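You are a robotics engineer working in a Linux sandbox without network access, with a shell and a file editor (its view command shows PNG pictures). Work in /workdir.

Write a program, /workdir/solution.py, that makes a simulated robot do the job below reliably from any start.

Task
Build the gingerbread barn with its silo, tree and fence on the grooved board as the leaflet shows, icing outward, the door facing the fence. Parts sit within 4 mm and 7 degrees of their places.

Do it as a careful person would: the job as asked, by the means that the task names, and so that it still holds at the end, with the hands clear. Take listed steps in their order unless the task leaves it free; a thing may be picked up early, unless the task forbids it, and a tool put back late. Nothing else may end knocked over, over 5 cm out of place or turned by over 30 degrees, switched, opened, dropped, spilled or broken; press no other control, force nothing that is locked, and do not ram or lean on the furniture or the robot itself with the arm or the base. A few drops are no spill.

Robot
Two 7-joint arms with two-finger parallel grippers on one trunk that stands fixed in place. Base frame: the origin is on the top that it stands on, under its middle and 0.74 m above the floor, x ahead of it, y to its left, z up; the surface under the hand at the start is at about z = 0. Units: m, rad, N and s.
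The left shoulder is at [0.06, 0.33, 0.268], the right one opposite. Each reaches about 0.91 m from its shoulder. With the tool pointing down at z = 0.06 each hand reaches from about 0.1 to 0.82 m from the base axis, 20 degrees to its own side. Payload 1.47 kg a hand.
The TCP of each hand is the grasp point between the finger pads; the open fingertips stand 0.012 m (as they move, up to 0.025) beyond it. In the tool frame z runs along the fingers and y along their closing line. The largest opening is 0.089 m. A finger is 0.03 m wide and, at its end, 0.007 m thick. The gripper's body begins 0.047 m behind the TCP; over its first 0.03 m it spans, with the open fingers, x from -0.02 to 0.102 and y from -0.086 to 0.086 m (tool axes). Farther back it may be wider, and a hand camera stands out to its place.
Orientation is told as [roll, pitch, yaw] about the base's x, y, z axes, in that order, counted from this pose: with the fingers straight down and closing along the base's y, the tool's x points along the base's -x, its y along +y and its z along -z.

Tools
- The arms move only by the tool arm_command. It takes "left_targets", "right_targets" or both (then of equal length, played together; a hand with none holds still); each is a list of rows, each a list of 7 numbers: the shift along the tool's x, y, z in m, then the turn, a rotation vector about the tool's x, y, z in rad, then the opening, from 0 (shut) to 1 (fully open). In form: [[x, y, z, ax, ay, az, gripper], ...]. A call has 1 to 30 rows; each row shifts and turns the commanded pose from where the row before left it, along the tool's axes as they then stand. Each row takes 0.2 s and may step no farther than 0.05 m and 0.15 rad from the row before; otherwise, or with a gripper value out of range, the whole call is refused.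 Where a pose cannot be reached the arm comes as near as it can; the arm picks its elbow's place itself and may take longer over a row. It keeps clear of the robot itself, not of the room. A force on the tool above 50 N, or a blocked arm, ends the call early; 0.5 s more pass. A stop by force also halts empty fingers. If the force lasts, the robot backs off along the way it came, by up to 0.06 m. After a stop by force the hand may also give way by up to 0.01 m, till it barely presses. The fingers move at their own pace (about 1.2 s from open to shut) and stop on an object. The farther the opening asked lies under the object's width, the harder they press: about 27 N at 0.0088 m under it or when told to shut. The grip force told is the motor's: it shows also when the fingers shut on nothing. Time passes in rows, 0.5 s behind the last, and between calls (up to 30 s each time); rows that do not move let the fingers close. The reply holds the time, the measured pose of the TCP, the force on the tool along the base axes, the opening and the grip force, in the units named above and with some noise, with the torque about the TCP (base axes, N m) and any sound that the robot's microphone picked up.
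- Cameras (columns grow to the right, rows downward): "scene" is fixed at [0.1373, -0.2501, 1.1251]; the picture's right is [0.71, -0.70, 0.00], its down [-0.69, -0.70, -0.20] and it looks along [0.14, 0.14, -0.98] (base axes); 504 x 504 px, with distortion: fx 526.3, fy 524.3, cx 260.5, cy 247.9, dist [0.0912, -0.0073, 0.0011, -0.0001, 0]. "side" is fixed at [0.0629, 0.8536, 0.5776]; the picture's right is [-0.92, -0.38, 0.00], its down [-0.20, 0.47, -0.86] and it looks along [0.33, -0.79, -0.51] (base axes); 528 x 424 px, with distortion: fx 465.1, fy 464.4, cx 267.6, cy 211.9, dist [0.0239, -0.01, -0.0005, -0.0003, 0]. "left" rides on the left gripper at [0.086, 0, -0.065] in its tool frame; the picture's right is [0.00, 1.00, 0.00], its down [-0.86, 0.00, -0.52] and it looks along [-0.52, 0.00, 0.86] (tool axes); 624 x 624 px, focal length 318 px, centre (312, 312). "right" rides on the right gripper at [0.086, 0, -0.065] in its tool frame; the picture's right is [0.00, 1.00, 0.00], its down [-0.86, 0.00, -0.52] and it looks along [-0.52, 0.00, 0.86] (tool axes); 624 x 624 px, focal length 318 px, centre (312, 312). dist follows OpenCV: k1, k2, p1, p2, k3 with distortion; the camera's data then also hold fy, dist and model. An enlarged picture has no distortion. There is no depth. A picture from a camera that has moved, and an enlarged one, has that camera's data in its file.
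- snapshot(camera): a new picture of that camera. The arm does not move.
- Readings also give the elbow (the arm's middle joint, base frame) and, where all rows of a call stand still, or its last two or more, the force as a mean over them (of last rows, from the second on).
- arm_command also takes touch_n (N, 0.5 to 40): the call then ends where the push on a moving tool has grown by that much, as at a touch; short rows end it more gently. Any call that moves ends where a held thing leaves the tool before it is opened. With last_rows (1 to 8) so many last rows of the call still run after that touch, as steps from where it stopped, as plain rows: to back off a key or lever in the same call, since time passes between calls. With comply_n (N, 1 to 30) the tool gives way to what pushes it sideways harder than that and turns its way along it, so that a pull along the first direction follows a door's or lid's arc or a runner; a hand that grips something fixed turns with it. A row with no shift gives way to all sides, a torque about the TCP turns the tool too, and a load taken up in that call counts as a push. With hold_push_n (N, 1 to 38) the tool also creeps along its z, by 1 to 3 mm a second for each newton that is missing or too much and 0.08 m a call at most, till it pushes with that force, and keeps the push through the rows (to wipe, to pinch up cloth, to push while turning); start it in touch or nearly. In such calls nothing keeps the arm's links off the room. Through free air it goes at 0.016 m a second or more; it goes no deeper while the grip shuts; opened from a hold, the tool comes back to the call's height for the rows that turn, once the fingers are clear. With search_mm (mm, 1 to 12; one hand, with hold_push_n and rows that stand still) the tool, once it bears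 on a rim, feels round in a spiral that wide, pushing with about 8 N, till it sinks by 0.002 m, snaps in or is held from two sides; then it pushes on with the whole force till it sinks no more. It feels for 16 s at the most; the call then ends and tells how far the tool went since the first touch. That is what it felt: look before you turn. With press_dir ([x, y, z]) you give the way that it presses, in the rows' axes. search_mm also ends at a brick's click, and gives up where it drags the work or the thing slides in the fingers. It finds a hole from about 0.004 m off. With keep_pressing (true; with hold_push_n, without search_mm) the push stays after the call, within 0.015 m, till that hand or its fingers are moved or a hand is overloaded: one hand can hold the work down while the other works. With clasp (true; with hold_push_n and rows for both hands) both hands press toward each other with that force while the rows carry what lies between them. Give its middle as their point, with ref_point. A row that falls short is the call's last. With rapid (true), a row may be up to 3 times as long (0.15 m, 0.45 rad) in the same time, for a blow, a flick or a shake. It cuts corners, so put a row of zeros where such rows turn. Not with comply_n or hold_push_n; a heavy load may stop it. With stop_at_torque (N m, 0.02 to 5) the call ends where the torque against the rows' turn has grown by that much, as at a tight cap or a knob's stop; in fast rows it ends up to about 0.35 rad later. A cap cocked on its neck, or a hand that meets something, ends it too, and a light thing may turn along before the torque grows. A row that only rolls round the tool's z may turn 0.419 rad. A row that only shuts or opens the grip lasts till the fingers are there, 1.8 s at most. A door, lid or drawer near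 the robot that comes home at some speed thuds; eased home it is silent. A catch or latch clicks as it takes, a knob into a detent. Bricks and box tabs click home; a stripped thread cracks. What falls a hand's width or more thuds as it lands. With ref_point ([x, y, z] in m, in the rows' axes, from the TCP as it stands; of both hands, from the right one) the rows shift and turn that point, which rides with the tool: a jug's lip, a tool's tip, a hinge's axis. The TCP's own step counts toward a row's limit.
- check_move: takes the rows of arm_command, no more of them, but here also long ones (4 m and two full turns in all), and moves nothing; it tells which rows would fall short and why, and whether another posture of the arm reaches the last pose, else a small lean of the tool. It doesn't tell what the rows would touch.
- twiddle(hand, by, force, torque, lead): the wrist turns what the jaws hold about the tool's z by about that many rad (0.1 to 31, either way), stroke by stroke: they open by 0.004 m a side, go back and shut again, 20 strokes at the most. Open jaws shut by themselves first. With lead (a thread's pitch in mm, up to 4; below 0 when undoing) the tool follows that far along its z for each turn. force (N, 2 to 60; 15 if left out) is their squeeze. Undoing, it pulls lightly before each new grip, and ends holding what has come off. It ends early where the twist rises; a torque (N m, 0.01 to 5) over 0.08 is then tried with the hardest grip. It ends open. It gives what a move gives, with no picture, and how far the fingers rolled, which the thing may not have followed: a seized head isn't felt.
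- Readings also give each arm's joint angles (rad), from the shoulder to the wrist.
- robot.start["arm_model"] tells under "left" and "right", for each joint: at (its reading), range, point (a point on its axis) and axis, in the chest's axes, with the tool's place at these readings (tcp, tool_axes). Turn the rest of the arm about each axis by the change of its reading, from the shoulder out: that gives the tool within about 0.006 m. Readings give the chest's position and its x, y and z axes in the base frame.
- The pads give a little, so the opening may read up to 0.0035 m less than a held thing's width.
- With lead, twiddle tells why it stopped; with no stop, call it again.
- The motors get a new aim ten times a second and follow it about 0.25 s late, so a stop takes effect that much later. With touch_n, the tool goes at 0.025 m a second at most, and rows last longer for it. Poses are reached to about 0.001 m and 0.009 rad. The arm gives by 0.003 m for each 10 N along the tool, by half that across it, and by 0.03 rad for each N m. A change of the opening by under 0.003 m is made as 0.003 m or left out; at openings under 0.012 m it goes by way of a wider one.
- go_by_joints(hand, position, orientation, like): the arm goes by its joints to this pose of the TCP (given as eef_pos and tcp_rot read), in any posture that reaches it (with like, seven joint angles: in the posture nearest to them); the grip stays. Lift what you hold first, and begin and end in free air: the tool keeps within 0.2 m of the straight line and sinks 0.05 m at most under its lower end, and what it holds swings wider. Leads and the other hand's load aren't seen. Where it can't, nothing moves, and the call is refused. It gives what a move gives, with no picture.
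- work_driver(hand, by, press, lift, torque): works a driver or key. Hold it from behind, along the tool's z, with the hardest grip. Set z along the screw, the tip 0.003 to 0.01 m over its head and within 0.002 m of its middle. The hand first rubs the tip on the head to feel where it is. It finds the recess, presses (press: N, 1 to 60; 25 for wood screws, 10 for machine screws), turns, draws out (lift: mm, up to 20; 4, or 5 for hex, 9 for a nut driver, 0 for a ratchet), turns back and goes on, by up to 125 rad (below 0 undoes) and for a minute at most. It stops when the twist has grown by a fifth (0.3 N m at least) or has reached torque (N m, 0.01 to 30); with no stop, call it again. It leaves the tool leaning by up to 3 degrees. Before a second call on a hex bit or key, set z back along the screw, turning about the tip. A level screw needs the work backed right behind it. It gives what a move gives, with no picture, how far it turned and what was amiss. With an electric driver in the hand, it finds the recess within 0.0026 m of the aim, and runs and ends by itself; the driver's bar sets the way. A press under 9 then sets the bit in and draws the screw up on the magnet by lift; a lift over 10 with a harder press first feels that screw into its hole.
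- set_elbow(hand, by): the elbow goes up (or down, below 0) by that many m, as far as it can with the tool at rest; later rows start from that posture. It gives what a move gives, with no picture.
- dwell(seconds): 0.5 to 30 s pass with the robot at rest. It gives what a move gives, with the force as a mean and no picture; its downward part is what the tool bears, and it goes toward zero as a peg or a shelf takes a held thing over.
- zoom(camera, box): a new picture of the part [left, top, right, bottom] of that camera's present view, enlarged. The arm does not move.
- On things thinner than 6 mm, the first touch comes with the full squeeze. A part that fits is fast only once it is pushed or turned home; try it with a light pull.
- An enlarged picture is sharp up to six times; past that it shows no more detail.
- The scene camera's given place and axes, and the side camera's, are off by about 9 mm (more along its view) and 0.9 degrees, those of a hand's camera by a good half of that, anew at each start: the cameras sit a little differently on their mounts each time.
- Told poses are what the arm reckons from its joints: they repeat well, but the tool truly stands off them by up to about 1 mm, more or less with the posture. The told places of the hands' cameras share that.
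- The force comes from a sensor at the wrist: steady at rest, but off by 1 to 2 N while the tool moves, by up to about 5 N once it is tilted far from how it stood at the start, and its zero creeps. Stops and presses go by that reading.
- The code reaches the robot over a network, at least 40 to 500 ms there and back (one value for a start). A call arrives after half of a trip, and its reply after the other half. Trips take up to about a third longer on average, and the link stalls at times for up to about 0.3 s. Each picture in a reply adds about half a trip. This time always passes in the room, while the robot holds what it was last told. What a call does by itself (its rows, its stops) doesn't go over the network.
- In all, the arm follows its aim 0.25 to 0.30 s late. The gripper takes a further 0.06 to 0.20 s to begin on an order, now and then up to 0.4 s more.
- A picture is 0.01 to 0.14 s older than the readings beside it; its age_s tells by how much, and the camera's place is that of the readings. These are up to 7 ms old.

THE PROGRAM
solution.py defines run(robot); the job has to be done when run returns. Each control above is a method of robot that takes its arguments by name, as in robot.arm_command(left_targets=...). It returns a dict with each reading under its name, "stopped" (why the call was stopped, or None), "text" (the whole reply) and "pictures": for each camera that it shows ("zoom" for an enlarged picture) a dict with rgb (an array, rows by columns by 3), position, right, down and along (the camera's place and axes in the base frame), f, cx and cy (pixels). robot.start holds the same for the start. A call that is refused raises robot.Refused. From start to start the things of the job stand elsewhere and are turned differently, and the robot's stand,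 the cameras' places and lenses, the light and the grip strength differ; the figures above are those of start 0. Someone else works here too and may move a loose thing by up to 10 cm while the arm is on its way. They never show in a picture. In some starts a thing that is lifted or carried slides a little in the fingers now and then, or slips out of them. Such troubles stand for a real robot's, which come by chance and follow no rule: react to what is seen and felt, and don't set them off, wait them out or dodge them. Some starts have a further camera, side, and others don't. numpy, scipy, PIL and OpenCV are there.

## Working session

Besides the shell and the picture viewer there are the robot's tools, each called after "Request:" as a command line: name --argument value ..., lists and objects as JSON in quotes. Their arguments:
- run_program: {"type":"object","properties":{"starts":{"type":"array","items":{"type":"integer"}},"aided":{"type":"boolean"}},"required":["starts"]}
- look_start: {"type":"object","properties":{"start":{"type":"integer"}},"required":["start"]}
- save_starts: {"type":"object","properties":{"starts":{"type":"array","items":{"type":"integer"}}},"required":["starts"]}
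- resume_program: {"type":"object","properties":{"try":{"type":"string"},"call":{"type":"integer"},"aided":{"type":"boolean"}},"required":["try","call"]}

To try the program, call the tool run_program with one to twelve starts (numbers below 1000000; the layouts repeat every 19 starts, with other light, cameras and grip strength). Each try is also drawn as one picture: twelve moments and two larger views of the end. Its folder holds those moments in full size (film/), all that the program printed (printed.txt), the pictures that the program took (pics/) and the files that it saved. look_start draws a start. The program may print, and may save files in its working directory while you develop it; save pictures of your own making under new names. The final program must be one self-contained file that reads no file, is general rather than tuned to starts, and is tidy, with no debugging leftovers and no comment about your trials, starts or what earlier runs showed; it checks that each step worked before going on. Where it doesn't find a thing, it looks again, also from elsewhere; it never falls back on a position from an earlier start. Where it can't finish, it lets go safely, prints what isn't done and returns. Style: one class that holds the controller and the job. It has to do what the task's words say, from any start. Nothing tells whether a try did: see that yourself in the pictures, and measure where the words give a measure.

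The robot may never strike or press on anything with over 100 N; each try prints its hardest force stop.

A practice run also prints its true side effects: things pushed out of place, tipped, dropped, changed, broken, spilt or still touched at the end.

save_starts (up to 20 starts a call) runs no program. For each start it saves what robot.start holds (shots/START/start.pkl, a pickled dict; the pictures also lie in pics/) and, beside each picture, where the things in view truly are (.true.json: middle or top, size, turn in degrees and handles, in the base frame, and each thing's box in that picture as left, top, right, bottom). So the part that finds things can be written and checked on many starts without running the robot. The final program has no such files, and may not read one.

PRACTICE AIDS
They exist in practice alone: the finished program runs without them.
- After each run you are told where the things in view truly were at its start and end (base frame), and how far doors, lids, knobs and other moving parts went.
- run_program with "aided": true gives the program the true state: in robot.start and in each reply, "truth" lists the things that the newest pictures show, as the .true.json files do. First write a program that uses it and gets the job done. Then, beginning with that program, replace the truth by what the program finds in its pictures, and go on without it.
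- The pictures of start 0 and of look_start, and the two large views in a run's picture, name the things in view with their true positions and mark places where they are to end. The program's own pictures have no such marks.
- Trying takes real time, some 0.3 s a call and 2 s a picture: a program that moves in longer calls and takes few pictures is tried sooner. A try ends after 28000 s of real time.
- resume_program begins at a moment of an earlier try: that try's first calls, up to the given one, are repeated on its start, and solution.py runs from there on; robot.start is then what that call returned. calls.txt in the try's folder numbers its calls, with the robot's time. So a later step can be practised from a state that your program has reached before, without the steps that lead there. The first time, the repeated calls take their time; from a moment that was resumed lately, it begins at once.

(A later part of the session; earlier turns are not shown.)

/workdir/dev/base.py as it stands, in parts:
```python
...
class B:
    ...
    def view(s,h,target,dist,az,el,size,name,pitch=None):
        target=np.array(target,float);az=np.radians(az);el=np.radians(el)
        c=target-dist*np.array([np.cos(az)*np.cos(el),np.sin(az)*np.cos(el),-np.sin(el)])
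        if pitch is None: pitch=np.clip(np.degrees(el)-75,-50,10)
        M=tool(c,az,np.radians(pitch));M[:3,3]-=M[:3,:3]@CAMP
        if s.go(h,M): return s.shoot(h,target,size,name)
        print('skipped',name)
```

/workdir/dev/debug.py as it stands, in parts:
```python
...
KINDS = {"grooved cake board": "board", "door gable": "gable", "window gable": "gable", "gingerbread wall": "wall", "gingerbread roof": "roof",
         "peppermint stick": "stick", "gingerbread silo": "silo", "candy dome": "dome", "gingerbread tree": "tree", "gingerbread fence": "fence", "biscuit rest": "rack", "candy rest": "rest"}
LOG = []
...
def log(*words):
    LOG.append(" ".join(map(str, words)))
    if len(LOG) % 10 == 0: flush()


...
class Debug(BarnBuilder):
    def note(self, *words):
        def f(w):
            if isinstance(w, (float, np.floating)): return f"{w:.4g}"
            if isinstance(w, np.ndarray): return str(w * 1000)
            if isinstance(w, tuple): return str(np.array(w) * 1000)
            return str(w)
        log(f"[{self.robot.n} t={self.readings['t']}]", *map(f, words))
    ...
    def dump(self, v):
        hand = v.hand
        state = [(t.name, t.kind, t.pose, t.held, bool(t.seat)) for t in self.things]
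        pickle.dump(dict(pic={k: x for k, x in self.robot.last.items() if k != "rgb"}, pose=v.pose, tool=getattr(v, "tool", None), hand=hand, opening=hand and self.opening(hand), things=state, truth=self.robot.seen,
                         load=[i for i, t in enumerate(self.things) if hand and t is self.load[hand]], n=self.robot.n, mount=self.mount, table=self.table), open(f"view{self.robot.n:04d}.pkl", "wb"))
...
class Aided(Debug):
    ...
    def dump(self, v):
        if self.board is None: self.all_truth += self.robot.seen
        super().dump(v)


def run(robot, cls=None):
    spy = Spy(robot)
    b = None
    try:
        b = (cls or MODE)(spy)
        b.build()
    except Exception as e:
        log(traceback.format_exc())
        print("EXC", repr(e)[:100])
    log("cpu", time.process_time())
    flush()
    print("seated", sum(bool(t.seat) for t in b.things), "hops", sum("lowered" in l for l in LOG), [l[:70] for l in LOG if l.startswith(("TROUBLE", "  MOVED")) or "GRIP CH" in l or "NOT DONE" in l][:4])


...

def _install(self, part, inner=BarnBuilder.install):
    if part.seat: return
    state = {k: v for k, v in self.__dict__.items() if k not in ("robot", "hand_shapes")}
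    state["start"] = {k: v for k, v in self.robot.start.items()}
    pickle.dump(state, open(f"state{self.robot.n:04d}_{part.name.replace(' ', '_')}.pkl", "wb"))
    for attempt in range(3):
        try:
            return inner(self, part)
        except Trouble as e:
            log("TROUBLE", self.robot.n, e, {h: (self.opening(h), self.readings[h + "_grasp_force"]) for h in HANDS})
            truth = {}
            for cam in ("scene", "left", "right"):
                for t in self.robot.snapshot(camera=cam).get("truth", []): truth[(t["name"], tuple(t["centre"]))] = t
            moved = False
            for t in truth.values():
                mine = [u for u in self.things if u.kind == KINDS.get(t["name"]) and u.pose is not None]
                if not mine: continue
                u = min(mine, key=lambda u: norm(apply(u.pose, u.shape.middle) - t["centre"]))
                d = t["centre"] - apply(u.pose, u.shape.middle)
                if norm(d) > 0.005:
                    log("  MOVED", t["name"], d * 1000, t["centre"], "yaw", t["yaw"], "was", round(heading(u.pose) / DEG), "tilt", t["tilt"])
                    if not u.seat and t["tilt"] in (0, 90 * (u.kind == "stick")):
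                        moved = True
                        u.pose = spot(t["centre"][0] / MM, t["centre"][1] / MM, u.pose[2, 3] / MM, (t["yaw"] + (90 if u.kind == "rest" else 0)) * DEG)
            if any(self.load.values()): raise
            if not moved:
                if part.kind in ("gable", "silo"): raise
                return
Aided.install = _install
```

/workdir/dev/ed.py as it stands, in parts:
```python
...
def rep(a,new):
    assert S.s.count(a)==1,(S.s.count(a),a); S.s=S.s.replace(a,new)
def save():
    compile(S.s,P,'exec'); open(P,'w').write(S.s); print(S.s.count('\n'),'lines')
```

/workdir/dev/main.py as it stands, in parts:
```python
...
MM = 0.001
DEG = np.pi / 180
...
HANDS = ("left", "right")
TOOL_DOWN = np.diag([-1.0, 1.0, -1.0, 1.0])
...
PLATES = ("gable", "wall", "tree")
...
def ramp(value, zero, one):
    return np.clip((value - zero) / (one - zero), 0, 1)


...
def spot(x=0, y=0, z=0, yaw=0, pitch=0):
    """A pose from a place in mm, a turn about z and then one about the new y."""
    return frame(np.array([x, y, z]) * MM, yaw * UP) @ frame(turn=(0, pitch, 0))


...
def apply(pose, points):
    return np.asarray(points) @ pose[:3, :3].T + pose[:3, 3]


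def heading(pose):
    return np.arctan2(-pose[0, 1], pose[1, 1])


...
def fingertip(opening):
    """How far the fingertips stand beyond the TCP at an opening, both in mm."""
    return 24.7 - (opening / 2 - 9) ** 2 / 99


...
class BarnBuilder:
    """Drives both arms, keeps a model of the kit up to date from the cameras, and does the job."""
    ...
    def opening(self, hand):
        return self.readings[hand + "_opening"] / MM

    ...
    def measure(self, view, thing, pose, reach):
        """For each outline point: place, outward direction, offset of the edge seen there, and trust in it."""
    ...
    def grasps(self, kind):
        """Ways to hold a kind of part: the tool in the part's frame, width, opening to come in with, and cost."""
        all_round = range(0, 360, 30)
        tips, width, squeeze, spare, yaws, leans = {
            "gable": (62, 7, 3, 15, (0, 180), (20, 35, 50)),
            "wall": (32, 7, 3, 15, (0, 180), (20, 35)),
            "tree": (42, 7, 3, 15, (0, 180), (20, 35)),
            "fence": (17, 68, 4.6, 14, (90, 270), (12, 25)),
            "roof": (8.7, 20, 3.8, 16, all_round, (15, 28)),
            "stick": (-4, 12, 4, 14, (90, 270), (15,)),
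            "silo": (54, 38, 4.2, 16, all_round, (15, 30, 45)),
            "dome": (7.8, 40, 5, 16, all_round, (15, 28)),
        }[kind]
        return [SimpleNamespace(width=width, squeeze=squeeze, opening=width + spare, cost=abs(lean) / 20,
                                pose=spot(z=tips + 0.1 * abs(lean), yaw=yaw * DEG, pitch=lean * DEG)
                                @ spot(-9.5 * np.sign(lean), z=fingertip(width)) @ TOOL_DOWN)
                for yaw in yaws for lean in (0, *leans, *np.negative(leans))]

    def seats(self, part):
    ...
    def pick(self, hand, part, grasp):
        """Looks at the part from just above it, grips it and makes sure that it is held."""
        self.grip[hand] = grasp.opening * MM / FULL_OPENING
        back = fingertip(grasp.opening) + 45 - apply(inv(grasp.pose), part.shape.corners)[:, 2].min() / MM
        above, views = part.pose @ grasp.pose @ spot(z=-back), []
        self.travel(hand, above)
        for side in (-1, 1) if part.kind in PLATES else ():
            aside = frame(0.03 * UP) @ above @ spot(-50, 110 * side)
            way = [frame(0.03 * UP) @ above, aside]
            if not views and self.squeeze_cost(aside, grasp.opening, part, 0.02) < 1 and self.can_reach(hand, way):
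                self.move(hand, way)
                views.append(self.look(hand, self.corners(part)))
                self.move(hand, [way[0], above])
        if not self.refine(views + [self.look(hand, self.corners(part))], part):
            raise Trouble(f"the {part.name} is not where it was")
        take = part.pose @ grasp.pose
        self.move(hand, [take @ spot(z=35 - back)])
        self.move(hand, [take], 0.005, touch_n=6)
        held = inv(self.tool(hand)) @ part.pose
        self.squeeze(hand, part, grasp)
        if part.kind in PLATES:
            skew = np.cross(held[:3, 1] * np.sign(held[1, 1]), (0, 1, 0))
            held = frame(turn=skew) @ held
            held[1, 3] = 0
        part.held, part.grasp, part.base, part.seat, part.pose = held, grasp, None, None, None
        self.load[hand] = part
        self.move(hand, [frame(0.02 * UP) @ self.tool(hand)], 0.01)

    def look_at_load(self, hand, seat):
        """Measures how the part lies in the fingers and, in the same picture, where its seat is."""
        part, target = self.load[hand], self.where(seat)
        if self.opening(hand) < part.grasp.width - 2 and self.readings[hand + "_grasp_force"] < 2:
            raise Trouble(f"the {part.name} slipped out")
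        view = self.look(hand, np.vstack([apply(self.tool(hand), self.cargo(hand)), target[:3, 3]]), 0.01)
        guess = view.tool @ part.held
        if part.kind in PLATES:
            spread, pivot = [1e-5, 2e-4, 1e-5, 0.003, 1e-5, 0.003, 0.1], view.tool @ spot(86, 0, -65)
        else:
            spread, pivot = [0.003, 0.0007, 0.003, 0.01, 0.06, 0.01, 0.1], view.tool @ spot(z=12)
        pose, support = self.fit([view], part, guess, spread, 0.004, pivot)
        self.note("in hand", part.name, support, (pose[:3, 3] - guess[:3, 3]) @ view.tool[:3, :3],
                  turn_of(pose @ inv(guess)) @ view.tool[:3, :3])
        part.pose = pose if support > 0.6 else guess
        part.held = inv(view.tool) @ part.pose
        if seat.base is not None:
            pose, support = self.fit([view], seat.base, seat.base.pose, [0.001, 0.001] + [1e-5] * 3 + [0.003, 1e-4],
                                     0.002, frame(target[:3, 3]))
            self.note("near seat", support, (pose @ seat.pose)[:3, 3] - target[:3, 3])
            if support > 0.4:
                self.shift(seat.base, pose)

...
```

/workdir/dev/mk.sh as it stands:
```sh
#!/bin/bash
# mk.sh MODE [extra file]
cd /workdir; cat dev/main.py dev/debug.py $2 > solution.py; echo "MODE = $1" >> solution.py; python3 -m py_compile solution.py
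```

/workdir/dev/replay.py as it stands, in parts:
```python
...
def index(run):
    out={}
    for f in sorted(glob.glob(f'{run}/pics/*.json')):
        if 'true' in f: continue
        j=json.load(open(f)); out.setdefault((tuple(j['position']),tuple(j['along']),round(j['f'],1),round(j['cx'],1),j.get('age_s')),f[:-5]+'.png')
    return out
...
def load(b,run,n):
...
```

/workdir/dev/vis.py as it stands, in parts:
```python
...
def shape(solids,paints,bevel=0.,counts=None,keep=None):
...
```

```bash
cd /workdir && cut -c1-170 runs/029_start4/log.txt | grep -v "stopped in row" | head -220
```

```text
['board', 'dome', 'door gable', 'fence', 'rack', 'rack', 'rest', 'roof', 'roof', 'silo', 'stick', 'tree', 'wall', 'wall', 'window gable']
[59 t=96.2] calibrated left 6 0.8595 [ 0.    0.12  0.01 -0.01  0.01 -7.81 -0.04 -3.08  1.18 -1.1  -7.16  2.81]
   [73 check_move] right hand would fall short: row 7, 8, 9 (row 7: the arm would meet the other arm; short by 0.009 m and 0.035 rad; no clear posture reaches the last po
   [77 check_move] right hand would fall short: row 7, 8, 9, 10 (row 7: the arm would meet the other arm; short by 0.056 m and 0.0 rad; no clear posture reaches the last 
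   [87 check_move] right hand would fall short: row 5, 6, 7, 8, 9 (row 5: the arm would meet the other arm; short by 0.025 m and 0.122 rad; no clear posture reaches the l
   [91 check_move] right hand would fall short: row 7, 8, 9, 10 (row 7: the arm would meet the other arm; short by 0.012 m and 0.0 rad; no clear posture reaches the last 
[94 t=149.5] calibrated right 6 0.8784 [-0.26  0.08  0.01 -0.02  0.03 -0.36 -7.13 -5.51  1.66 -3.88 -8.68 -3.09]
[98 t=158.4] plan window gable right 0 0.3371 0
[105 t=167.2] refine window gable 0.9323 [ 0.45 -0.36  0.14] [-5.06 -5.93  9.22]
[109 t=174.1] gripped window gable 6.9 6.7
      truth-in-hand [-0.06 -0.43  0.34] yaw -0.4 tilt 0 open 6.9
[113 t=179.8] refine board 0.8817 [0.45 0.56 0.  ] [-1.92  0.86  1.74]
      truth-in-hand [-0.06 -0.43  0.34] yaw -0.4 tilt 0 open 6.9
[114 t=179.8] in hand window gable 0.5889 [ 0.    0.89 -0.  ] [-3.82  0.   -2.74]
[114 t=179.8] near seat 0.9731 [ 0.01 -0.04 -0.  ]
      truth-in-hand [-0.44  0.26  0.15] yaw -0.4 tilt 0 open 6.9
[116 t=182.8] in hand window gable 0.716 [ 0.   -0.48 -0.  ] [ 2.77  0.   -0.21]
[116 t=182.8] near seat 0.8746 [-0.15  0.17  0.  ]
[117 t=189.3] lowered window gable 0 True 0.0315 [0. 0.] [-0.35  0.5   0.03]
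[121 t=193.6] refine board 0.8306 [-0.06 -0.06  0.14] [0.79 0.49 1.93]
[121 t=193.6] inspect window gable 0.7953 [-1.37  1.92 -0.27] [ 9.06 -0.53  9.93]
[128 t=208.2] plan door gable left 0 0.3343 0
[135 t=217.0] refine door gable 0.9453 [ 0.02 -0.73  0.36] [-0.74 -5.1   0.73]
[139 t=224.8] gripped door gable 6.9 6.7
      truth-in-hand [0.72 0.13 0.66] yaw 0.1 tilt 0 open 6.9
[144 t=234.3] refine board 0.7259 [ 0.42  0.17 -0.4 ] [ 0.45  1.24 -0.94]
      truth-in-hand [0.72 0.13 0.66] yaw 0.1 tilt 0 open 6.9
[145 t=234.3] in hand door gable 0.9615 [ 0.   -1.38 -0.  ] [5.47 0.   3.05]
[145 t=234.3] near seat 0.8839 [ 0.03  0.03 -0.  ]
      truth-in-hand [0.28 1.47 0.06] yaw 0.8 tilt 0 open 6.9
[147 t=237.3] in hand door gable 0.9103 [-0.    0.16  0.  ] [-0.59  0.   -0.47]
[147 t=237.3] near seat 0.8369 [-0.02  0.22 -0.  ]
      truth-in-hand [0.28 0.27 0.45] yaw 0.3 tilt 1 open 6.9
[149 t=239.3] in hand door gable 0.8846 [0.   0.02 0.  ] [-0.08  0.   -0.05]
[149 t=239.3] near seat 0.8396 [-0.18 -0.09 -0.  ]
[150 t=245.4] lowered door gable 0 True 0.4108 [0. 0.] [-0.1  -0.38  0.41]
[154 t=249.9] refine board 0.8663 [ 0.13 -0.48  0.44] [-3.66  2.59 -1.82]
[154 t=249.9] inspect door gable 0.914 [-0.07  0.4  -0.1 ] [ 4.58 -0.09  6.26]
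[158 t=255.8] plan wall left 0 0.3233 0
[165 t=264.8] refine wall 0.9957 [-0.18 -1.05  0.28] [0.59 1.27 8.24]
[169 t=271.1] gripped wall 6 23.3
[173 t=275.8] gripped wall 6 4.6
      truth-in-hand [-0.3   0.02 -0.17] yaw -0.4 tilt 0 open 6.0
[177 t=282.7] refine board 0.8118 [-0.33  0.78 -0.53] [-3.92  0.27  1.69]
      truth-in-hand [-0.3   0.02 -0.17] yaw -0.4 tilt 0 open 6.0
[178 t=282.7] in hand wall 0.9765 [ 0.  -0.9 -0. ] [ 4.41 -0.    1.28]
[178 t=282.7] near seat 0.8592 [-0.04  0.07  0.  ]
      truth-in-hand [-0.66  1.19  0.14] yaw -0.4 tilt 0 open 6.0
[180 t=285.7] in hand wall 0.908 [-0.  -0.1 -0. ] [ 0.87 -0.   -1.02]
[180 t=285.7] near seat 0.8427 [-0.14  0.18  0.  ]
[182 t=296.9] lowered wall 0 True 0.4241 [0. 0.] [ 0.81 -0.23  0.42]
[186 t=301.1] refine board 0.5742 [ 0.31 -0.07  0.43] [-0.24  0.94  1.49]
[186 t=301.1] inspect wall 0.9298 [ 0.   -0.01  0.  ] [ 0.23 -0.01  1.78]
[190 t=307.4] plan wall left 0 1.077 0
[197 t=316.2] refine wall 0.9784 [-1.02  0.23  0.46] [-0.27 -1.03  1.69]
[201 t=323.1] gripped wall 6 24.8
[205 t=327.6] gripped wall 6.4 6
      truth-in-hand [-0.05 -0.13  0.51] yaw 0.5 tilt 0 open 6.4
[209 t=335.1] refine board 0.7659 [-0.16 -0.37 -0.41] [-0.83  1.4   1.03]
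      truth-in-hand [-0.06 -0.14  0.51] yaw 0.5 tilt 0 open 6.4
[210 t=335.1] in hand wall 0.92 [ 0.   -0.95 -0.  ] [ 4.   -0.    2.34]
[210 t=335.1] near seat 0.8974 [-0.   -0.02 -0.  ]
      truth-in-hand [0.22 0.7  0.11] yaw 0.6 tilt 0 open 6.4
[212 t=338.1] in hand wall 0.9398 [-0.  -0.1 -0. ] [ 0.24 -0.   -0.09]
[212 t=338.1] near seat 0.8252 [ 0.06  0.07 -0.  ]
[214 t=347.2] lowered wall 0 True 10.78 [0. 0.] [-0.43  0.86 10.78]
      truth-in-hand [-0.22  0.32  0.11] yaw 0.6 tilt 0 open 6.4
[216 t=348.7] in hand wall 0.9756 [-0.   -0.03 -0.  ] [ 0.43 -0.   -0.73]
[216 t=348.7] near seat 0.9024 [-0.13  0.05 -0.  ]
[217 t=351.0] lowered wall 1 True 64.58 [-1.1  0. ] [-1.41 -0.27 64.58]
      truth-in-hand [-0.18  0.93  0.31] yaw 0.6 tilt 1 open 6.4
[219 t=352.3] in hand wall 0.939 [-0.    0.01  0.  ] [ 0.    0.   -0.51]
[219 t=352.3] near seat 0.8963 [ 0.01  0.05 -0.  ]
[221 t=363.3] lowered wall 2 True 0.1802 [1.1 0. ] [0.39 0.3  0.18]
[225 t=367.7] refine board 0.5743 [0.04 0.51 0.28] [-0.73 -0.52  0.75]
[225 t=367.7] inspect wall 1 [ 0.    0.34 -0.01] [-7.74  0.01 -4.89]
[232 t=383.0] plan roof right 0 2.187 0
[235 t=387.9] refine roof 0.9944 [-0.01  0.01  0.35] [-1.65 -0.58  6.78]
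[239 t=394.4] gripped roof 18.8 6.6
[242] swivel right [ 2.47 -0.33 -1.26  2.62  1.09 -0.08 -3.08] [ 0.15 -0.34  0.55]
      truth-in-hand [ 0.47  0.59 -0.09] yaw 0.5 tilt 40 open 18.8
[243 t=401.6] refine board 0.4553 [-0.97 -2.94  0.73] [-0.67 -1.2  -2.84]
      truth-in-hand [ 0.48  0.59 -0.09] yaw 0.5 tilt 40 open 18.8
[244 t=401.6] in hand roof 0.949 [ 0.67  0.48 -0.57] [-2.33  0.75  0.17]
[244 t=401.6] near seat 0.7542 [0.43 0.05 0.  ]
[245] swivel right [ 2.77 -0.41 -1.53  2.58  1.04 -0.18 -3.07] [ 0.18 -0.32  0.54]
      truth-in-hand [-0.8   0.02  0.19] yaw 0.4 tilt 39 open 18.8
[246 t=404.6] in hand roof 0.9625 [ 0.02  0.02 -0.01] [0.49 0.15 1.56]
[246 t=404.6] near seat 0.5215 [0.07 0.39 0.  ]
[247] swivel right [ 2.96 -0.45 -1.76  2.59  0.67 -0.24 -2.76] [ 0.2  -0.3   0.53]
[247 t=410.1] lowered roof 0 True -0.2899 [0. 0.] [ 1.32 -0.02 -0.29]
[251 t=414.5] refine board 0.6443 [-0.2   0.82 -0.51] [-4.14 -2.46  0.53]
[251 t=414.5] inspect roof 0.939 [-0.58 -0.89  0.09] [-7.51  0.29 -4.4 ]
[257 t=427.3] plan roof left 0 2.719 15
[260 t=432.9] refine roof 1 [-1.08 -0.05  0.22] [-2.19 -0.1  -8.49]
[264 t=438.8] gripped roof 18.8 6.8
      truth-in-hand [ 0.29  0.43 -0.43] yaw -0.5 tilt 40 open 18.8
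[268 t=446.7] refine board 0.6721 [ 0.86  1.01 -1.02] [-1.33  0.33  1.8 ]
      truth-in-hand [ 0.29  0.44 -0.43] yaw -0.5 tilt 40 open 18.8
[269 t=446.7] in hand roof 0.9615 [ 0.29 -0.08 -0.15] [-1.29 -0.98  2.25]
[269 t=446.7] near seat 0.6986 [ 0.   -0.15  0.  ]
      truth-in-hand [ 0.29  0.27 -0.3 ] yaw -0.3 tilt 40 open 18.8
[271 t=449.7] in hand roof 0.9792 [-0.11  0.02  0.11] [ 0.86 -0.7   1.14]
[271 t=449.7] near seat 0.7426 [0.06 0.46 0.  ]
      truth-in-hand [ 0.29  0.76 -0.17] yaw 0.2 tilt 40 open 18.8
[273 t=451.6] in hand roof 0.9895 [ 0.07  0.02 -0.12] [ 0.66 -0.05 -0.1 ]
[273 t=451.6] near seat 0.7278 [0.19 0.08 0.  ]
[274 t=456.9] lowered roof 0 True 0.5996 [0. 0.] [0.71 0.07 0.6 ]
[278 t=461.4] refine board 0.7211 [-0.08 -0.22  0.51] [ 0.9  -0.56 -2.64]
[278 t=461.4] inspect roof 0.9565 [ 0.42 -0.67 -0.15] [-3.26  0.09 -7.62]
[282 t=469.2] plan stick left 0 3.048 0
[285 t=473.5] refine stick 0.903 [-0.6  -0.39  0.11] [-0.02 -0.    0.  ]
[289 t=479.8] gripped stick 11.2 11.9
      truth-in-hand [ 1.05 -0.21 -0.39] yaw 19.4 tilt 90 open 11.2
[293 t=486.5] refine board 0.8806 [-0.42 -0.29 -0.3 ] [-1.92  0.46  2.59]
      truth-in-hand [ 1.05 -0.21 -0.39] yaw 19.4 tilt 90 open 11.2
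[294 t=486.5] in hand stick 0.7609 [ 0.34 -0.59  0.68] [  1.06 -16.18  -7.03]
[294 t=486.5] near seat 0.9712 [-0.07  0.03  0.  ]
      truth-in-hand [ 0.65  0.4  -0.35] yaw -59.5 tilt 91 open 11.2
[296 t=489.5] in hand stick 0.75 [0.23 0.02 0.58] [ -0.13 -12.51   1.7 ]
[296 t=489.5] near seat 0.8764 [-0.04  0.53 -0.  ]
[297 t=494.8] lowered stick 0 True 1.204 [0. 0.] [-0.28 -0.32  1.2 ]
[301 t=499.0] refine board 0.6609 [-0.08  0.11  0.55] [-0.75 -1.13  0.09]
[301 t=499.0] inspect stick 1 [-0.31  0.29  0.21] [12.53 -0.   -7.98]
[305 t=506.5] plan silo left 0 1.689 15
[308 t=511.0] refine silo 0.7612 [-0.59 -1.08 -0.31] [  -0.57   -0.1  -195.14]
[312 t=517.9] gripped silo 36.4 6.8
      truth-in-hand [ 1.03 -0.7   0.07] yaw 11.3 tilt 0 open 36.4
[316 t=525.2] refine board 0.6212 [ 0.1  -0.59 -0.1 ] [-1.32 -2.04 -1.49]
      truth-in-hand [1.07 0.29 0.06] yaw 11.3 tilt 0 open 36.4
[317 t=525.2] in hand silo 0.7411 [ 0.11 -0.66  0.05] [-0.93  4.8  -0.97]
[317 t=525.2] near seat 0.7688 [ 0.39 -0.07 -0.  ]
      truth-in-hand [0.84 0.7  0.25] yaw 11.2 tilt 0 open 36.4
[319 t=528.2] in hand silo 0.7857 [ 0.01 -0.02  0.03] [-1.63  3.65  0.17]
[319 t=528.2] near seat 0.5732 [-0.17  0.02  0.  ]
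      truth-in-hand [ 1.26  0.56 -0.45] yaw 10.9 tilt 1 open 36.4
[321 t=530.1] in hand silo 0.7946 [0.   0.03 0.01] [-0.83  1.4   0.16]
[321 t=530.1] near seat 0.566 [-0.19  0.01  0.  ]
[322 t=534.2] lowered silo 0 True 9.935 [0. 0.] [0.07 0.02 9.94]
      truth-in-hand [0.8  0.81 0.29] yaw 10.9 tilt 1 open 36.4
[324 t=535.5] in hand silo 0.7768 [-0.59  0.02  0.15] [-0.56 -8.13  0.08]
[324 t=535.5] near seat 0.5679 [-0.07  0.07  0.  ]
      truth-in-hand [ 1.08  0.32 -0.35] yaw 10.9 tilt 0 open 36.4
[326 t=537.4] in hand silo 0.7679 [0.   0.01 0.  ] [-0.05  0.34 -0.  ]
[326 t=537.4] near seat 0.5758 [-0.06  0.01  0.  ]
[327 t=543.8] lowered silo 1 True 0.3755 [-0.7  0. ] [-0.34  0.1   0.38]
[331 t=548.0] refine board 0.4971 [ 0.73 -0.04  0.29] [-0.06  0.36  3.26]
[331 t=548.0] inspect silo 0.7157 [-0.56 -0.42 -0.42] [-4.11  0.31  1.29]
[335 t=555.7] plan dome left 0 4.424 15
[338 t=560.2] refine dome 0.8571 [-0.46  0.97 -0.04] [ 0.06 -0.07 17.88]
[342 t=567.0] gripped dome 40 13.7
      truth-in-hand [-0.84 -0.65 -0.36] yaw -0.6 tilt 0 open 40.0
[346 t=574.3] refine board 0.5677 [ 1.08  0.06 -0.08] [0.1  0.93 1.82]
      truth-in-hand [-0.84 -0.65 -0.35] yaw -0.7 tilt 0 open 40.0
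[347 t=574.3] in hand dome 0.8889 [-1.3  -1.05  1.4 ] [ 2.27  3.49 -2.1 ]
[347 t=574.3] near seat 0 [0. 0. 0.]
      truth-in-hand [ 0.64  0.36 -0.96] yaw -0.7 tilt 0 open 40.0
[349 t=577.2] in hand dome 0.8491 [-1.09 -0.01  0.8 ] [  0.31 -25.58  -0.11]
[349 t=577.2] near seat 0 [0. 0. 0.]
      truth-in-hand [ 1.87  1.2  -2.24] yaw -0.7 tilt 1 open 40.0
[351 t=579.2] in hand dome 0.7736 [-0.69 -0.04  0.49] [  0.72 -15.73  -0.17]
[351 t=579.2] near seat 0 [0. 0. 0.]
[352 t=583.5] lowered dome 0 True 4.54 [0. 0.] [-0.03 -0.22  4.54]
      truth-in-hand [ 1.88  0.25 -2.98] yaw -0.6 tilt 1 open 40.0
[354 t=584.8] in hand dome 0.7963 [-0.73 -0.01  0.58] [  0.52 -14.26  -0.15]
[354 t=584.8] near seat 0 [0. 0. 0.]
      truth-in-hand [ 2.71  1.05 -3.23] yaw -0.2 tilt 3 open 40.0
[356 t=586.7] in hand dome 0.7963 [-0.48 -0.02  0.37] [  0.55 -10.14  -0.15]
[356 t=586.7] near seat 0 [0. 0. 0.]
[357 t=591.2] lowered dome 1 True 4.105 [-1.1  0. ] [-1.56 -0.01  4.11]
      truth-in-hand [ 3.31  0.24 -3.52] yaw -0.2 tilt 3 open 40.0
[359 t=592.5] in hand dome 0.8269 [-0.34  0.    0.26] [ 0.53 -7.21  0.01]
[359 t=592.5] near seat 0 [0. 0. 0.]
      truth-in-hand [ 4.1   0.87 -3.41] yaw -0.6 tilt 4 open 40.0
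[361 t=594.4] in hand dome 0.7059 [-0.05  0.01  0.03] [-0.09 -1.04  0.1 ]
[361 t=594.4] near seat 0 [0. 0. 0.]
[362 t=599.3] lowered dome 2 True 3.093 [1.1 0. ] [ 1.01 -0.33  3.09]
[366 t=603.8] refine board 0.6974 [-1.05  0.04 -0.02] [-0.24 -0.01 -2.41]
[366 t=603.8] inspect dome 1 [-0.56 -0.35 -0.  ] [ 5.11 -0.21 -0.67]
[370 t=610.4] plan fence left 0 2.551 0
[373 t=615.3] refine fence 1 [-0.2   0.7  -0.13] [-0.09  0.06 -1.63]
[377 t=621.5] gripped fence 65.7 6.5
[380] swivel left [-0.11 -0.24  0.63  2.66  0.24  0.68  0.26] [0.04 0.3  0.56]
      truth-in-hand [0.95 0.53 0.03] yaw -0.0 tilt 1 open 65.7
[381 t=627.1] refine board 0.7473 [-0.85  0.58 -0.13] [-0.63  1.21  1.02]
      truth-in-hand [0.95 0.53 0.03] yaw -0.0 tilt 1 open 65.7
[382 t=627.1] in hand fence 0.9 [-0.28 -0.34  0.16] [-1.08 -2.9   2.46]
[382 t=627.1] near seat 0.8285 [ 0.03 -0.03  0.  ]
[383] swivel left [-0.14 -0.14  0.67  2.69  0.16  0.57  0.33] [0.06 0.3  0.56]
      truth-in-hand [1.19 0.5  0.06] yaw 0.6 tilt 0 open 65.7
[384 t=630.1] in hand fence 0.7612 [-0.25 -0.02  0.21] [-0.15 -4.34 -0.5 ]
[384 t=630.1] near seat 0.6017 [-0.19  0.09 -0.  ]
[385] swivel left [-0.16 -0.07  0.68  2.7   0.09  0.5   0.39] [0.09 0.3  0.56]
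[385 t=633.8] lowered fence 0 True 9.825 [0. 0.] [-0.06  0.16  9.83]
      truth-in-hand [ 0.58  0.46 -0.35] yaw 0.5 tilt 0 open 65.7
[387 t=635.1] in hand fence 0.7879 [-0.15  0.01  0.21] [-1.01 -1.02  0.27]
[387 t=635.1] near seat 0.654 [ 0.02 -0.14  0.  ]
[388] swivel left [-0.16 -0.07  0.68  2.7   0.09  0.5   0.39] [0.09 0.3  0.56]
[388 t=638.8] lowered fence 1 True 9.81 [-1.1  0. ] [-1.2   0.22  9.81]
      truth-in-hand [ 0.71  0.47 -0.37] yaw 0.5 tilt 0 open 65.7
[390 t=640.1] in hand fence 0.791 [-0.11  0.    0.12] [-0.79  3.27 -0.43]
[390 t=640.1] near seat 0.5191 [0.46 0.12 0.  ]
[391] swivel left [-0.15 -0.07  0.68  2.69  0.08  0.5   0.39] [0.09 0.3  0.56]
[391 t=643.9] lowered fence 2 True 9.692 [1.1 0. ] [ 0.47 -0.55  9.69]
      truth-in-hand [ 0.62  1.1  -0.08] yaw 0.5 tilt 0 open 65.7
[393 t=645.1] in hand fence 0.7727 [-0.21  0.01  0.18] [-0.2  -3.57 -0.71]
[393 t=645.1] near seat 0.6737 [-0.18  0.07  0.  ]
[394] swivel left [-0.15 -0.07  0.67  2.69  0.09  0.5   0.39] [0.09 0.3  0.56]
[394 t=648.6] lowered fence 3 True 10.81 [-0.55  0.96] [-0.77  1.15 10.81]
      truth-in-hand [ 1.07  1.27 -0.17] yaw 0.4 tilt 0 open 65.7
[396 t=649.9] in hand fence 0.7612 [-0.09 -0.03  0.2 ] [ 0.89  0.46 -2.34]
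[396 t=649.9] near seat 0.7194 [ 0.21 -0.02  0.  ]
      truth-in-hand [ 0.82  0.37 -0.76] yaw 0.4 tilt 0 open 65.7
[398 t=651.8] in hand fence 0.8281 [-0.21  0.03  0.1 ] [-2.56 -0.89  2.08]
[398 t=651.8] near seat 0.636 [-0.11 -0.06  0.  ]
[399] swivel left [-0.15 -0.07  0.67  2.69  0.09  0.5   0.38] [0.09 0.3  0.56]
[399 t=656.2] lowered fence 4 True 8.713 [-0.55 -0.96] [-0.7  -1.17  8.71]
      truth-in-hand [ 1.6   1.14 -0.67] yaw 0.5 tilt 0 open 65.7
[401 t=657.5] in hand fence 0.7879 [ 0.07  0.02 -0.12] [-0.21  2.28 -0.39]
[401 t=657.5] near seat 0.6923 [-0.13  0.04  0.  ]
```

View /workdir/runs/029_start1/film.png

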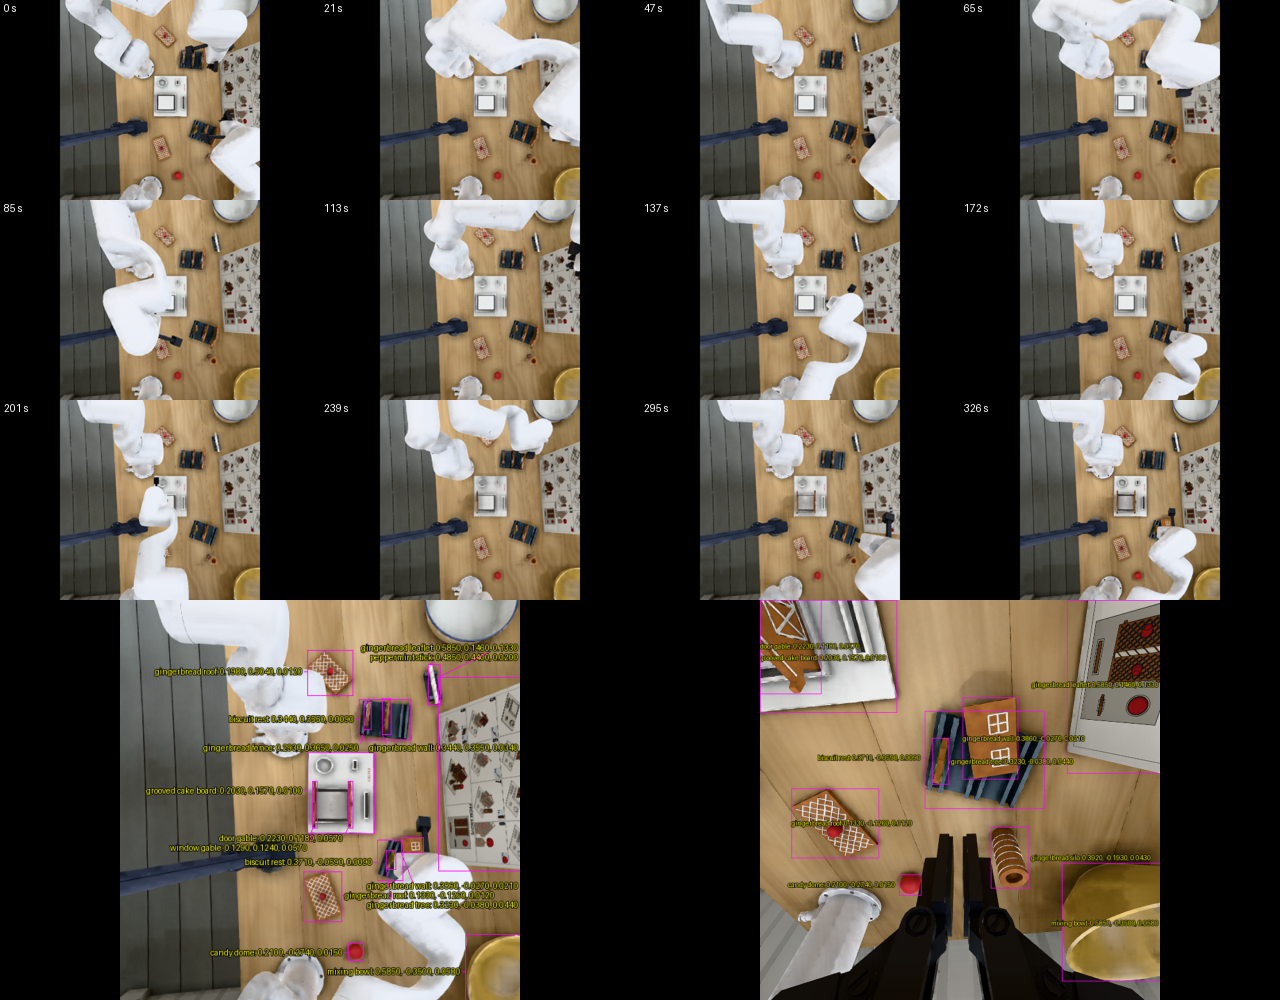

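```bash
cd /workdir && cut -c1-150 runs/029_start4/log.txt | grep -v "stopped in row" | grep -v swivel | tail -n +208 | grep -v "near seat" | head -70; echo; cut -c1-170 runs/029_start1/log.txt | grep -v "stopped in row" | head -28; tail -12 runs/029_start1/calls.txt | cut -c1-250
```

```text
      truth-in-hand [ 1.6   1.14 -0.67] yaw 0.5 tilt 0 open 65.7
[401 t=657.5] in hand fence 0.7879 [ 0.07  0.02 -0.12] [-0.21  2.28 -0.39]
[402 t=661.2] lowered fence 5 True 10.42 [0.55 0.96] [ 0.63  0.47 10.42]
      truth-in-hand [ 1.94  0.51 -0.55] yaw 0.5 tilt 1 open 65.7
[404 t=662.5] in hand fence 0.8182 [-0.23 -0.03  0.03] [ 0.68 -5.5  -1.06]
[405 t=666.4] lowered fence 6 True 8.894 [ 0.55 -0.96] [-0.01 -0.91  8.89]
      truth-in-hand [ 1.66  0.45 -0.68] yaw 0.4 tilt 1 open 65.7
[407 t=667.7] in hand fence 0.7879 [-0.14 -0.02  0.04] [ 0.46 -3.82 -0.61]
      truth-in-hand [ 1.53  0.49 -1.22] yaw -0.2 tilt 0 open 65.7
[409 t=669.7] in hand fence 0.803 [-0.12 -0.01  0.15] [-0.27  1.32 -0.55]
[410 t=673.2] lowered fence 7 True 10.59 [-1.65  0.96] [-2.2   1.36 10.59]
      truth-in-hand [ 2.05  0.38 -0.76] yaw -0.2 tilt 0 open 65.7
[412 t=674.5] in hand fence 0.7846 [ 0.66 -0.02 -0.61] [ 1.28 15.07 -1.57]
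      truth-in-hand [ 1.08  1.05 -0.35] yaw 0.2 tilt 1 open 65.7
[414 t=676.4] in hand fence 0.8182 [-0.34  0.02  0.31] [ -1.73 -10.26   1.61]
[415 t=682.6] lowered fence 8 True -0.8854 [-1.65 -0.96] [-1.5  -1.42 -0.89]
[419 t=687.1] refine board 0.52 [-0.33 -0.08 -0.01] [-0.19  0.   -1.09]
[419 t=687.1] inspect fence 0.9701 [-0.6  -0.08 -0.27] [-1.67 -0.43  1.6 ]
[423 t=694.6] plan tree left 0 2.242 0
[430 t=704.2] refine tree 0.9447 [ 0.71 -0.16 -0.29] [-3.94 -5.77 24.19]
[434 t=710.9] gripped tree 6.9 7.1
      truth-in-hand [0.33 0.36 0.51] yaw 0.4 tilt 0 open 6.9
[438 t=716.6] refine board 0.6081 [-0.18  0.52 -0.02] [-1.09 -1.67  3.21]
      truth-in-hand [-0.67  0.42  0.51] yaw 0.4 tilt 0 open 6.9
[439 t=716.6] in hand tree 0.8364 [ 0.   -0.76 -0.  ] [ 3.07 -0.    2.32]
      truth-in-hand [-0.69  0.65  0.31] yaw 0.6 tilt 0 open 6.9
[441 t=719.6] in hand tree 0.8545 [ 0.   -0.06 -0.  ] [ 0.1  -0.    0.32]
[442 t=725.9] lowered tree 0 True -0.2346 [0. 0.] [-0.24  0.45 -0.23]
[446 t=730.4] refine board 0.7259 [0.12 1.45 0.03] [-0.32  0.65 -0.55]
[446 t=730.4] inspect tree 0.9709 [1.08 1.18 0.15] [ 9.84  1.49 25.17]
cpu 12.169807957

['board', 'dome', 'door gable', 'fence', 'rack', 'rack', 'rest', 'roof', 'roof', 'silo', 'stick', 'tree', 'wall', 'wall', 'window gable']
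[62 t=104.8] calibrated left 6 0.8712 [-0.13  0.81  0.01 -0.02  0.01 -6.89  2.98 -0.71 -0.16 -3.99  8.75 -8.06]
[88 t=147.9] calibrated right 6 0.7891 [ 0.22 -0.65  0.02 -0.02  0.01 -1.36  0.84 -3.49  3.78 -5.04  0.8   4.11]
[92 t=156.4] plan window gable right 0 0.5411 0
[99 t=165.5] refine window gable 0.9875 [ 0.36 -0.23  0.14] [-2.07 -3.32  7.63]
[103 t=172.9] gripped window gable 6.5 23
[107 t=178.3] gripped window gable 6 26.2
[111 t=183.3] gripped window gable 6.5 5.6
      truth-in-hand [0.7  0.1  3.14] yaw -0.2 tilt 1 open 6.0
[115 t=190.8] refine board 0.7892 [ 0.07 -0.04 -0.03] [1.05 0.53 1.45]
      truth-in-hand [-0.28  0.19  3.14] yaw -0.2 tilt 1 open 6.0
[116 t=190.8] in hand window gable 0.8219 [ 0.   -0.52 -0.  ] [1.48 0.   2.02]
[116 t=190.8] near seat 0.8977 [ 0.01 -0.05 -0.  ]
      truth-in-hand [0.08 0.7  2.94] yaw 0.4 tilt 1 open 6.0
[118 t=193.9] in hand window gable 0.8857 [0.   0.14 0.  ] [-1.18  0.    0.57]
[118 t=193.9] near seat 0.8407 [-0.04 -0.28 -0.  ]
[119 t=197.0] lowered window gable 0 True 12.65 [0. 0.] [-0.64 -0.05 12.65]
      truth-in-hand [-0.25  0.88  2.94] yaw 0.4 tilt 1 open 6.0
[121 t=198.3] in hand window gable 0.8116 [0.   0.07 0.  ] [-0.93  0.    0.9 ]
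[121 t=198.3] near seat 0.8533 [-0.16  0.58 -0.  ]
[122 t=201.2] lowered window gable 1 True 13.16 [-1.1  0. ] [-0.33  0.36 13.16]
      truth-in-hand [ 0.31 -0.11  2.84] yaw 0.5 tilt 1 open 6.0
[124 t=202.5] in hand window gable 0.8714 [ 0.   -0.04  0.  ] [-0.33  0.    0.73]
[124 t=202.5] near seat 0.8206 [ 0.17 -0.38 -0.  ]
[125 t=208.2] lowered window gable 2 True 2.76 [1.1 0. ] [ 0.89 -0.14  2.76]
[129 t=212.5] refine board 0.7719 [-0.01  0.12 -0.18] [ 3.15 -0.34 -0.34]
[129 t=212.5] inspect window gable 0.9239 [ 0.11  0.12 -0.17] [ 4.13 -0.01  2.27]
[137 t=228.5] plan door gable left 0 0.3121 0
190 315.7 s arm_command
191 316.8 s arm_command
192 318.4 s arm_command
193 319.5 s arm_command
194 320.8 s arm_command
195 321.9 s arm_command
196 323.6 s arm_command
197 323.8 s check_move
198 325.6 s arm_command
199 325.7 s snapshot
200 325.9 s snapshot
201 326.2 s snapshot
```

```bash
cd /workdir/dev && cat ed.py
python3 - <<'E'
from ed import *
rep('''        tips, width, squeeze, spare, yaws, leans = {
            "gable": (62, 7, 3, 15, (0, 180), (20, 35, 50)),
            "wall": (32, 7, 3, 15, (0, 180), (20, 35)),
            "tree": (42, 7, 3, 15, (0, 180), (20, 35)),
            "fence": (17, 68, 4.6, 14, (90, 270), (12, 25)),
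            "roof": (8.7, 20, 3.8, 16, all_round, (15, 28)),
            "stick": (-4, 12, 4, 14, (90, 270), (15,)),
            "silo": (54, 38, 4.2, 16, all_round, (15, 30, 45)),
            "dome": (7.8, 40, 5, 16, all_round, (15, 28)),
        }[kind]
        return [SimpleNamespace(width=width, squeeze=squeeze, opening=width + spare, cost=abs(lean) / 20,
                                pose=spot(z=tips + 0.1 * abs(lean), yaw=yaw * DEG, pitch=lean * DEG)
                                @ spot(-9.5 * np.sign(lean), z=fingertip(width)) @ TOOL_DOWN)
                for yaw in yaws for lean in (0, *leans, *np.negative(leans))]
''','''        heights, width, squeeze, spare, yaws, leans = {
            "gable": ((50, 62), 7, 3, 15, (0, 180), (20, 35, 50)),
            "wall": ((24, 32), 7, 3, 15, (0, 180), (20, 35)),
            "tree": ((32, 42), 7, 3, 15, (0, 180), (20, 35)),
            "fence": ((16,), 68, 4.6, 14, (90, 270), (12, 25)),
            "roof": ((8.7,), 20, 3.8, 16, all_round, (15, 28)),
            "stick": ((-4,), 12, 4, 14, (90, 270), (15,)),
            "silo": ((48,), 38, 4.2, 16, all_round, (15, 30, 45)),
            "dome": ((7.8,), 40, 5, 16, all_round, (15, 28)),
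        }[kind]
        return [SimpleNamespace(width=width, squeeze=squeeze, opening=width + spare, cost=abs(lean) / 20 + shallow,
                                pose=spot(z=tips + 0.1 * abs(lean), yaw=yaw * DEG, pitch=lean * DEG)
                                @ spot(-9.5 * np.sign(lean), z=fingertip(width)) @ TOOL_DOWN)
                for shallow, tips in enumerate(heights) for yaw in yaws for lean in (0, *leans, *np.negative(leans))]
''')
rep('''        part.held, part.grasp, part.base, part.seat, part.pose = held, grasp, None, None, None
''','''        part.held, part.taken, part.grasp, part.base, part.seat, part.pose = held, held, grasp, None, None, None
''')
rep('''        guess = view.tool @ part.held
        if part.kind in PLATES:
''','''        def merit(slide):
            _, _, offsets, trust = self.measure(view, part, view.tool @ part.taken @ spot(z=-slide), 0.0015)
            return (2 * trust * ramp(np.abs(offsets), 0.002, 0.0005) - 1).sum()

        slides = np.arange(-2, 40)
        merits = np.array([merit(slide) for slide in slides])
        slide = slides[merits.argmax()]
        self.note("slide", part.name, slide, merits.max(), merits[2], (merits[:12] / 1000))
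        guess = view.tool @ part.taken @ spot(z=-slide * (slide > 2))
        if part.kind in PLATES:
''')
rep('''            spread, pivot = [0.003, 0.0007, 0.003, 0.01, 0.06, 0.01, 0.1], view.tool @ spot(z=12)
''','''            spread, pivot = [0.0004, 0.0007, 0.0004, 0.01, 0.01, 0.01, 0.1], view.tool @ spot(z=12)
''')
save()
s=open('debug.py').read()
a=s.index('def _install(')
s=s[:a]+'''def _install(self, part, inner=BarnBuilder.install):
    if part.seat: return
    state = {k: v for k, v in self.__dict__.items() if k not in ("robot", "hand_shapes")}
    state["start"] = {k: v for k, v in self.robot.start.items()}
    pickle.dump(state, open(f"state{self.robot.n:04d}_{part.name.replace(' ', '_')}.pkl", "wb"))
    for attempt in range(3):
        try:
            return inner(self, part)
        except Trouble as e:
            log("TROUBLE", self.robot.n, part.name, e, {h: (self.opening(h), self.readings[h + "_grasp_force"]) for h in HANDS})
            self.readings.update(self.robot.dwell(seconds=2))
            truth = {}
            for cam in ("scene", "left", "right"):
                for t in self.robot.snapshot(camera=cam).get("truth", []): truth[(t["name"], tuple(t["centre"]))] = t
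            moved = False
            for t in truth.values():
                mine = [u for u in self.things if u.kind == KINDS.get(t["name"]) and u.pose is not None]
                if KINDS.get(t["name"]) == part.kind: log("  LIES", t["name"], t["centre"], "yaw", t["yaw"], "tilt", t["tilt"])
                if not mine: continue
                u = min(mine, key=lambda u: norm(apply(u.pose, u.shape.middle) - t["centre"]))
                d = t["centre"] - apply(u.pose, u.shape.middle)
                if norm(d) > 0.005 and not (part.pose is None and u.kind == part.kind):
                    log("  MOVED", t["name"], d * 1000, t["centre"], "yaw", t["yaw"], "was", round(heading(u.pose) / DEG), "tilt", t["tilt"])
                    if not u.seat and t["tilt"] in (0, 90 * (u.kind == "stick")):
                        moved = True
                        u.pose = spot(t["centre"][0] / MM, t["centre"][1] / MM, u.pose[2, 3] / MM, (t["yaw"] + (90 if u.kind == "rest" else 0)) * DEG)
            for h in HANDS:
                if self.load[h] is not None:
                    if self.readings[h + "_grasp_force"] > 2: raise
                    self.load[h] = None; part.pose = None; moved = False
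            if not moved:
                if part.kind == "gable": raise
                return
Aided.install = _install
'''
s=s.replace('''[l[:70] for l in LOG if l.startswith(("TROUBLE", "  MOVED")) or "GRIP CH" in l or "NOT DONE" in l][:4])''','''[l[:40] for l in LOG if l.startswith(("TROUBLE", "  MOVED")) or "NOT DONE" in l][:3])''')
open('debug.py','w').write(s)
E
./mk.sh Aided
```

```text
"""Small helpers for editing dev/main.py."""
P='/workdir/dev/main.py'
class S: s=open(P).read()
def sub(a,b,new):
    i=S.s.index(a); j=S.s.index(b,i+1); S.s=S.s[:i]+new+S.s[j:]
def rep(a,new):
    assert S.s.count(a)==1,(S.s.count(a),a); S.s=S.s.replace(a,new)
def save():
    compile(S.s,P,'exec'); open(P,'w').write(S.s); print(S.s.count('\n'),'lines')
957 lines
```

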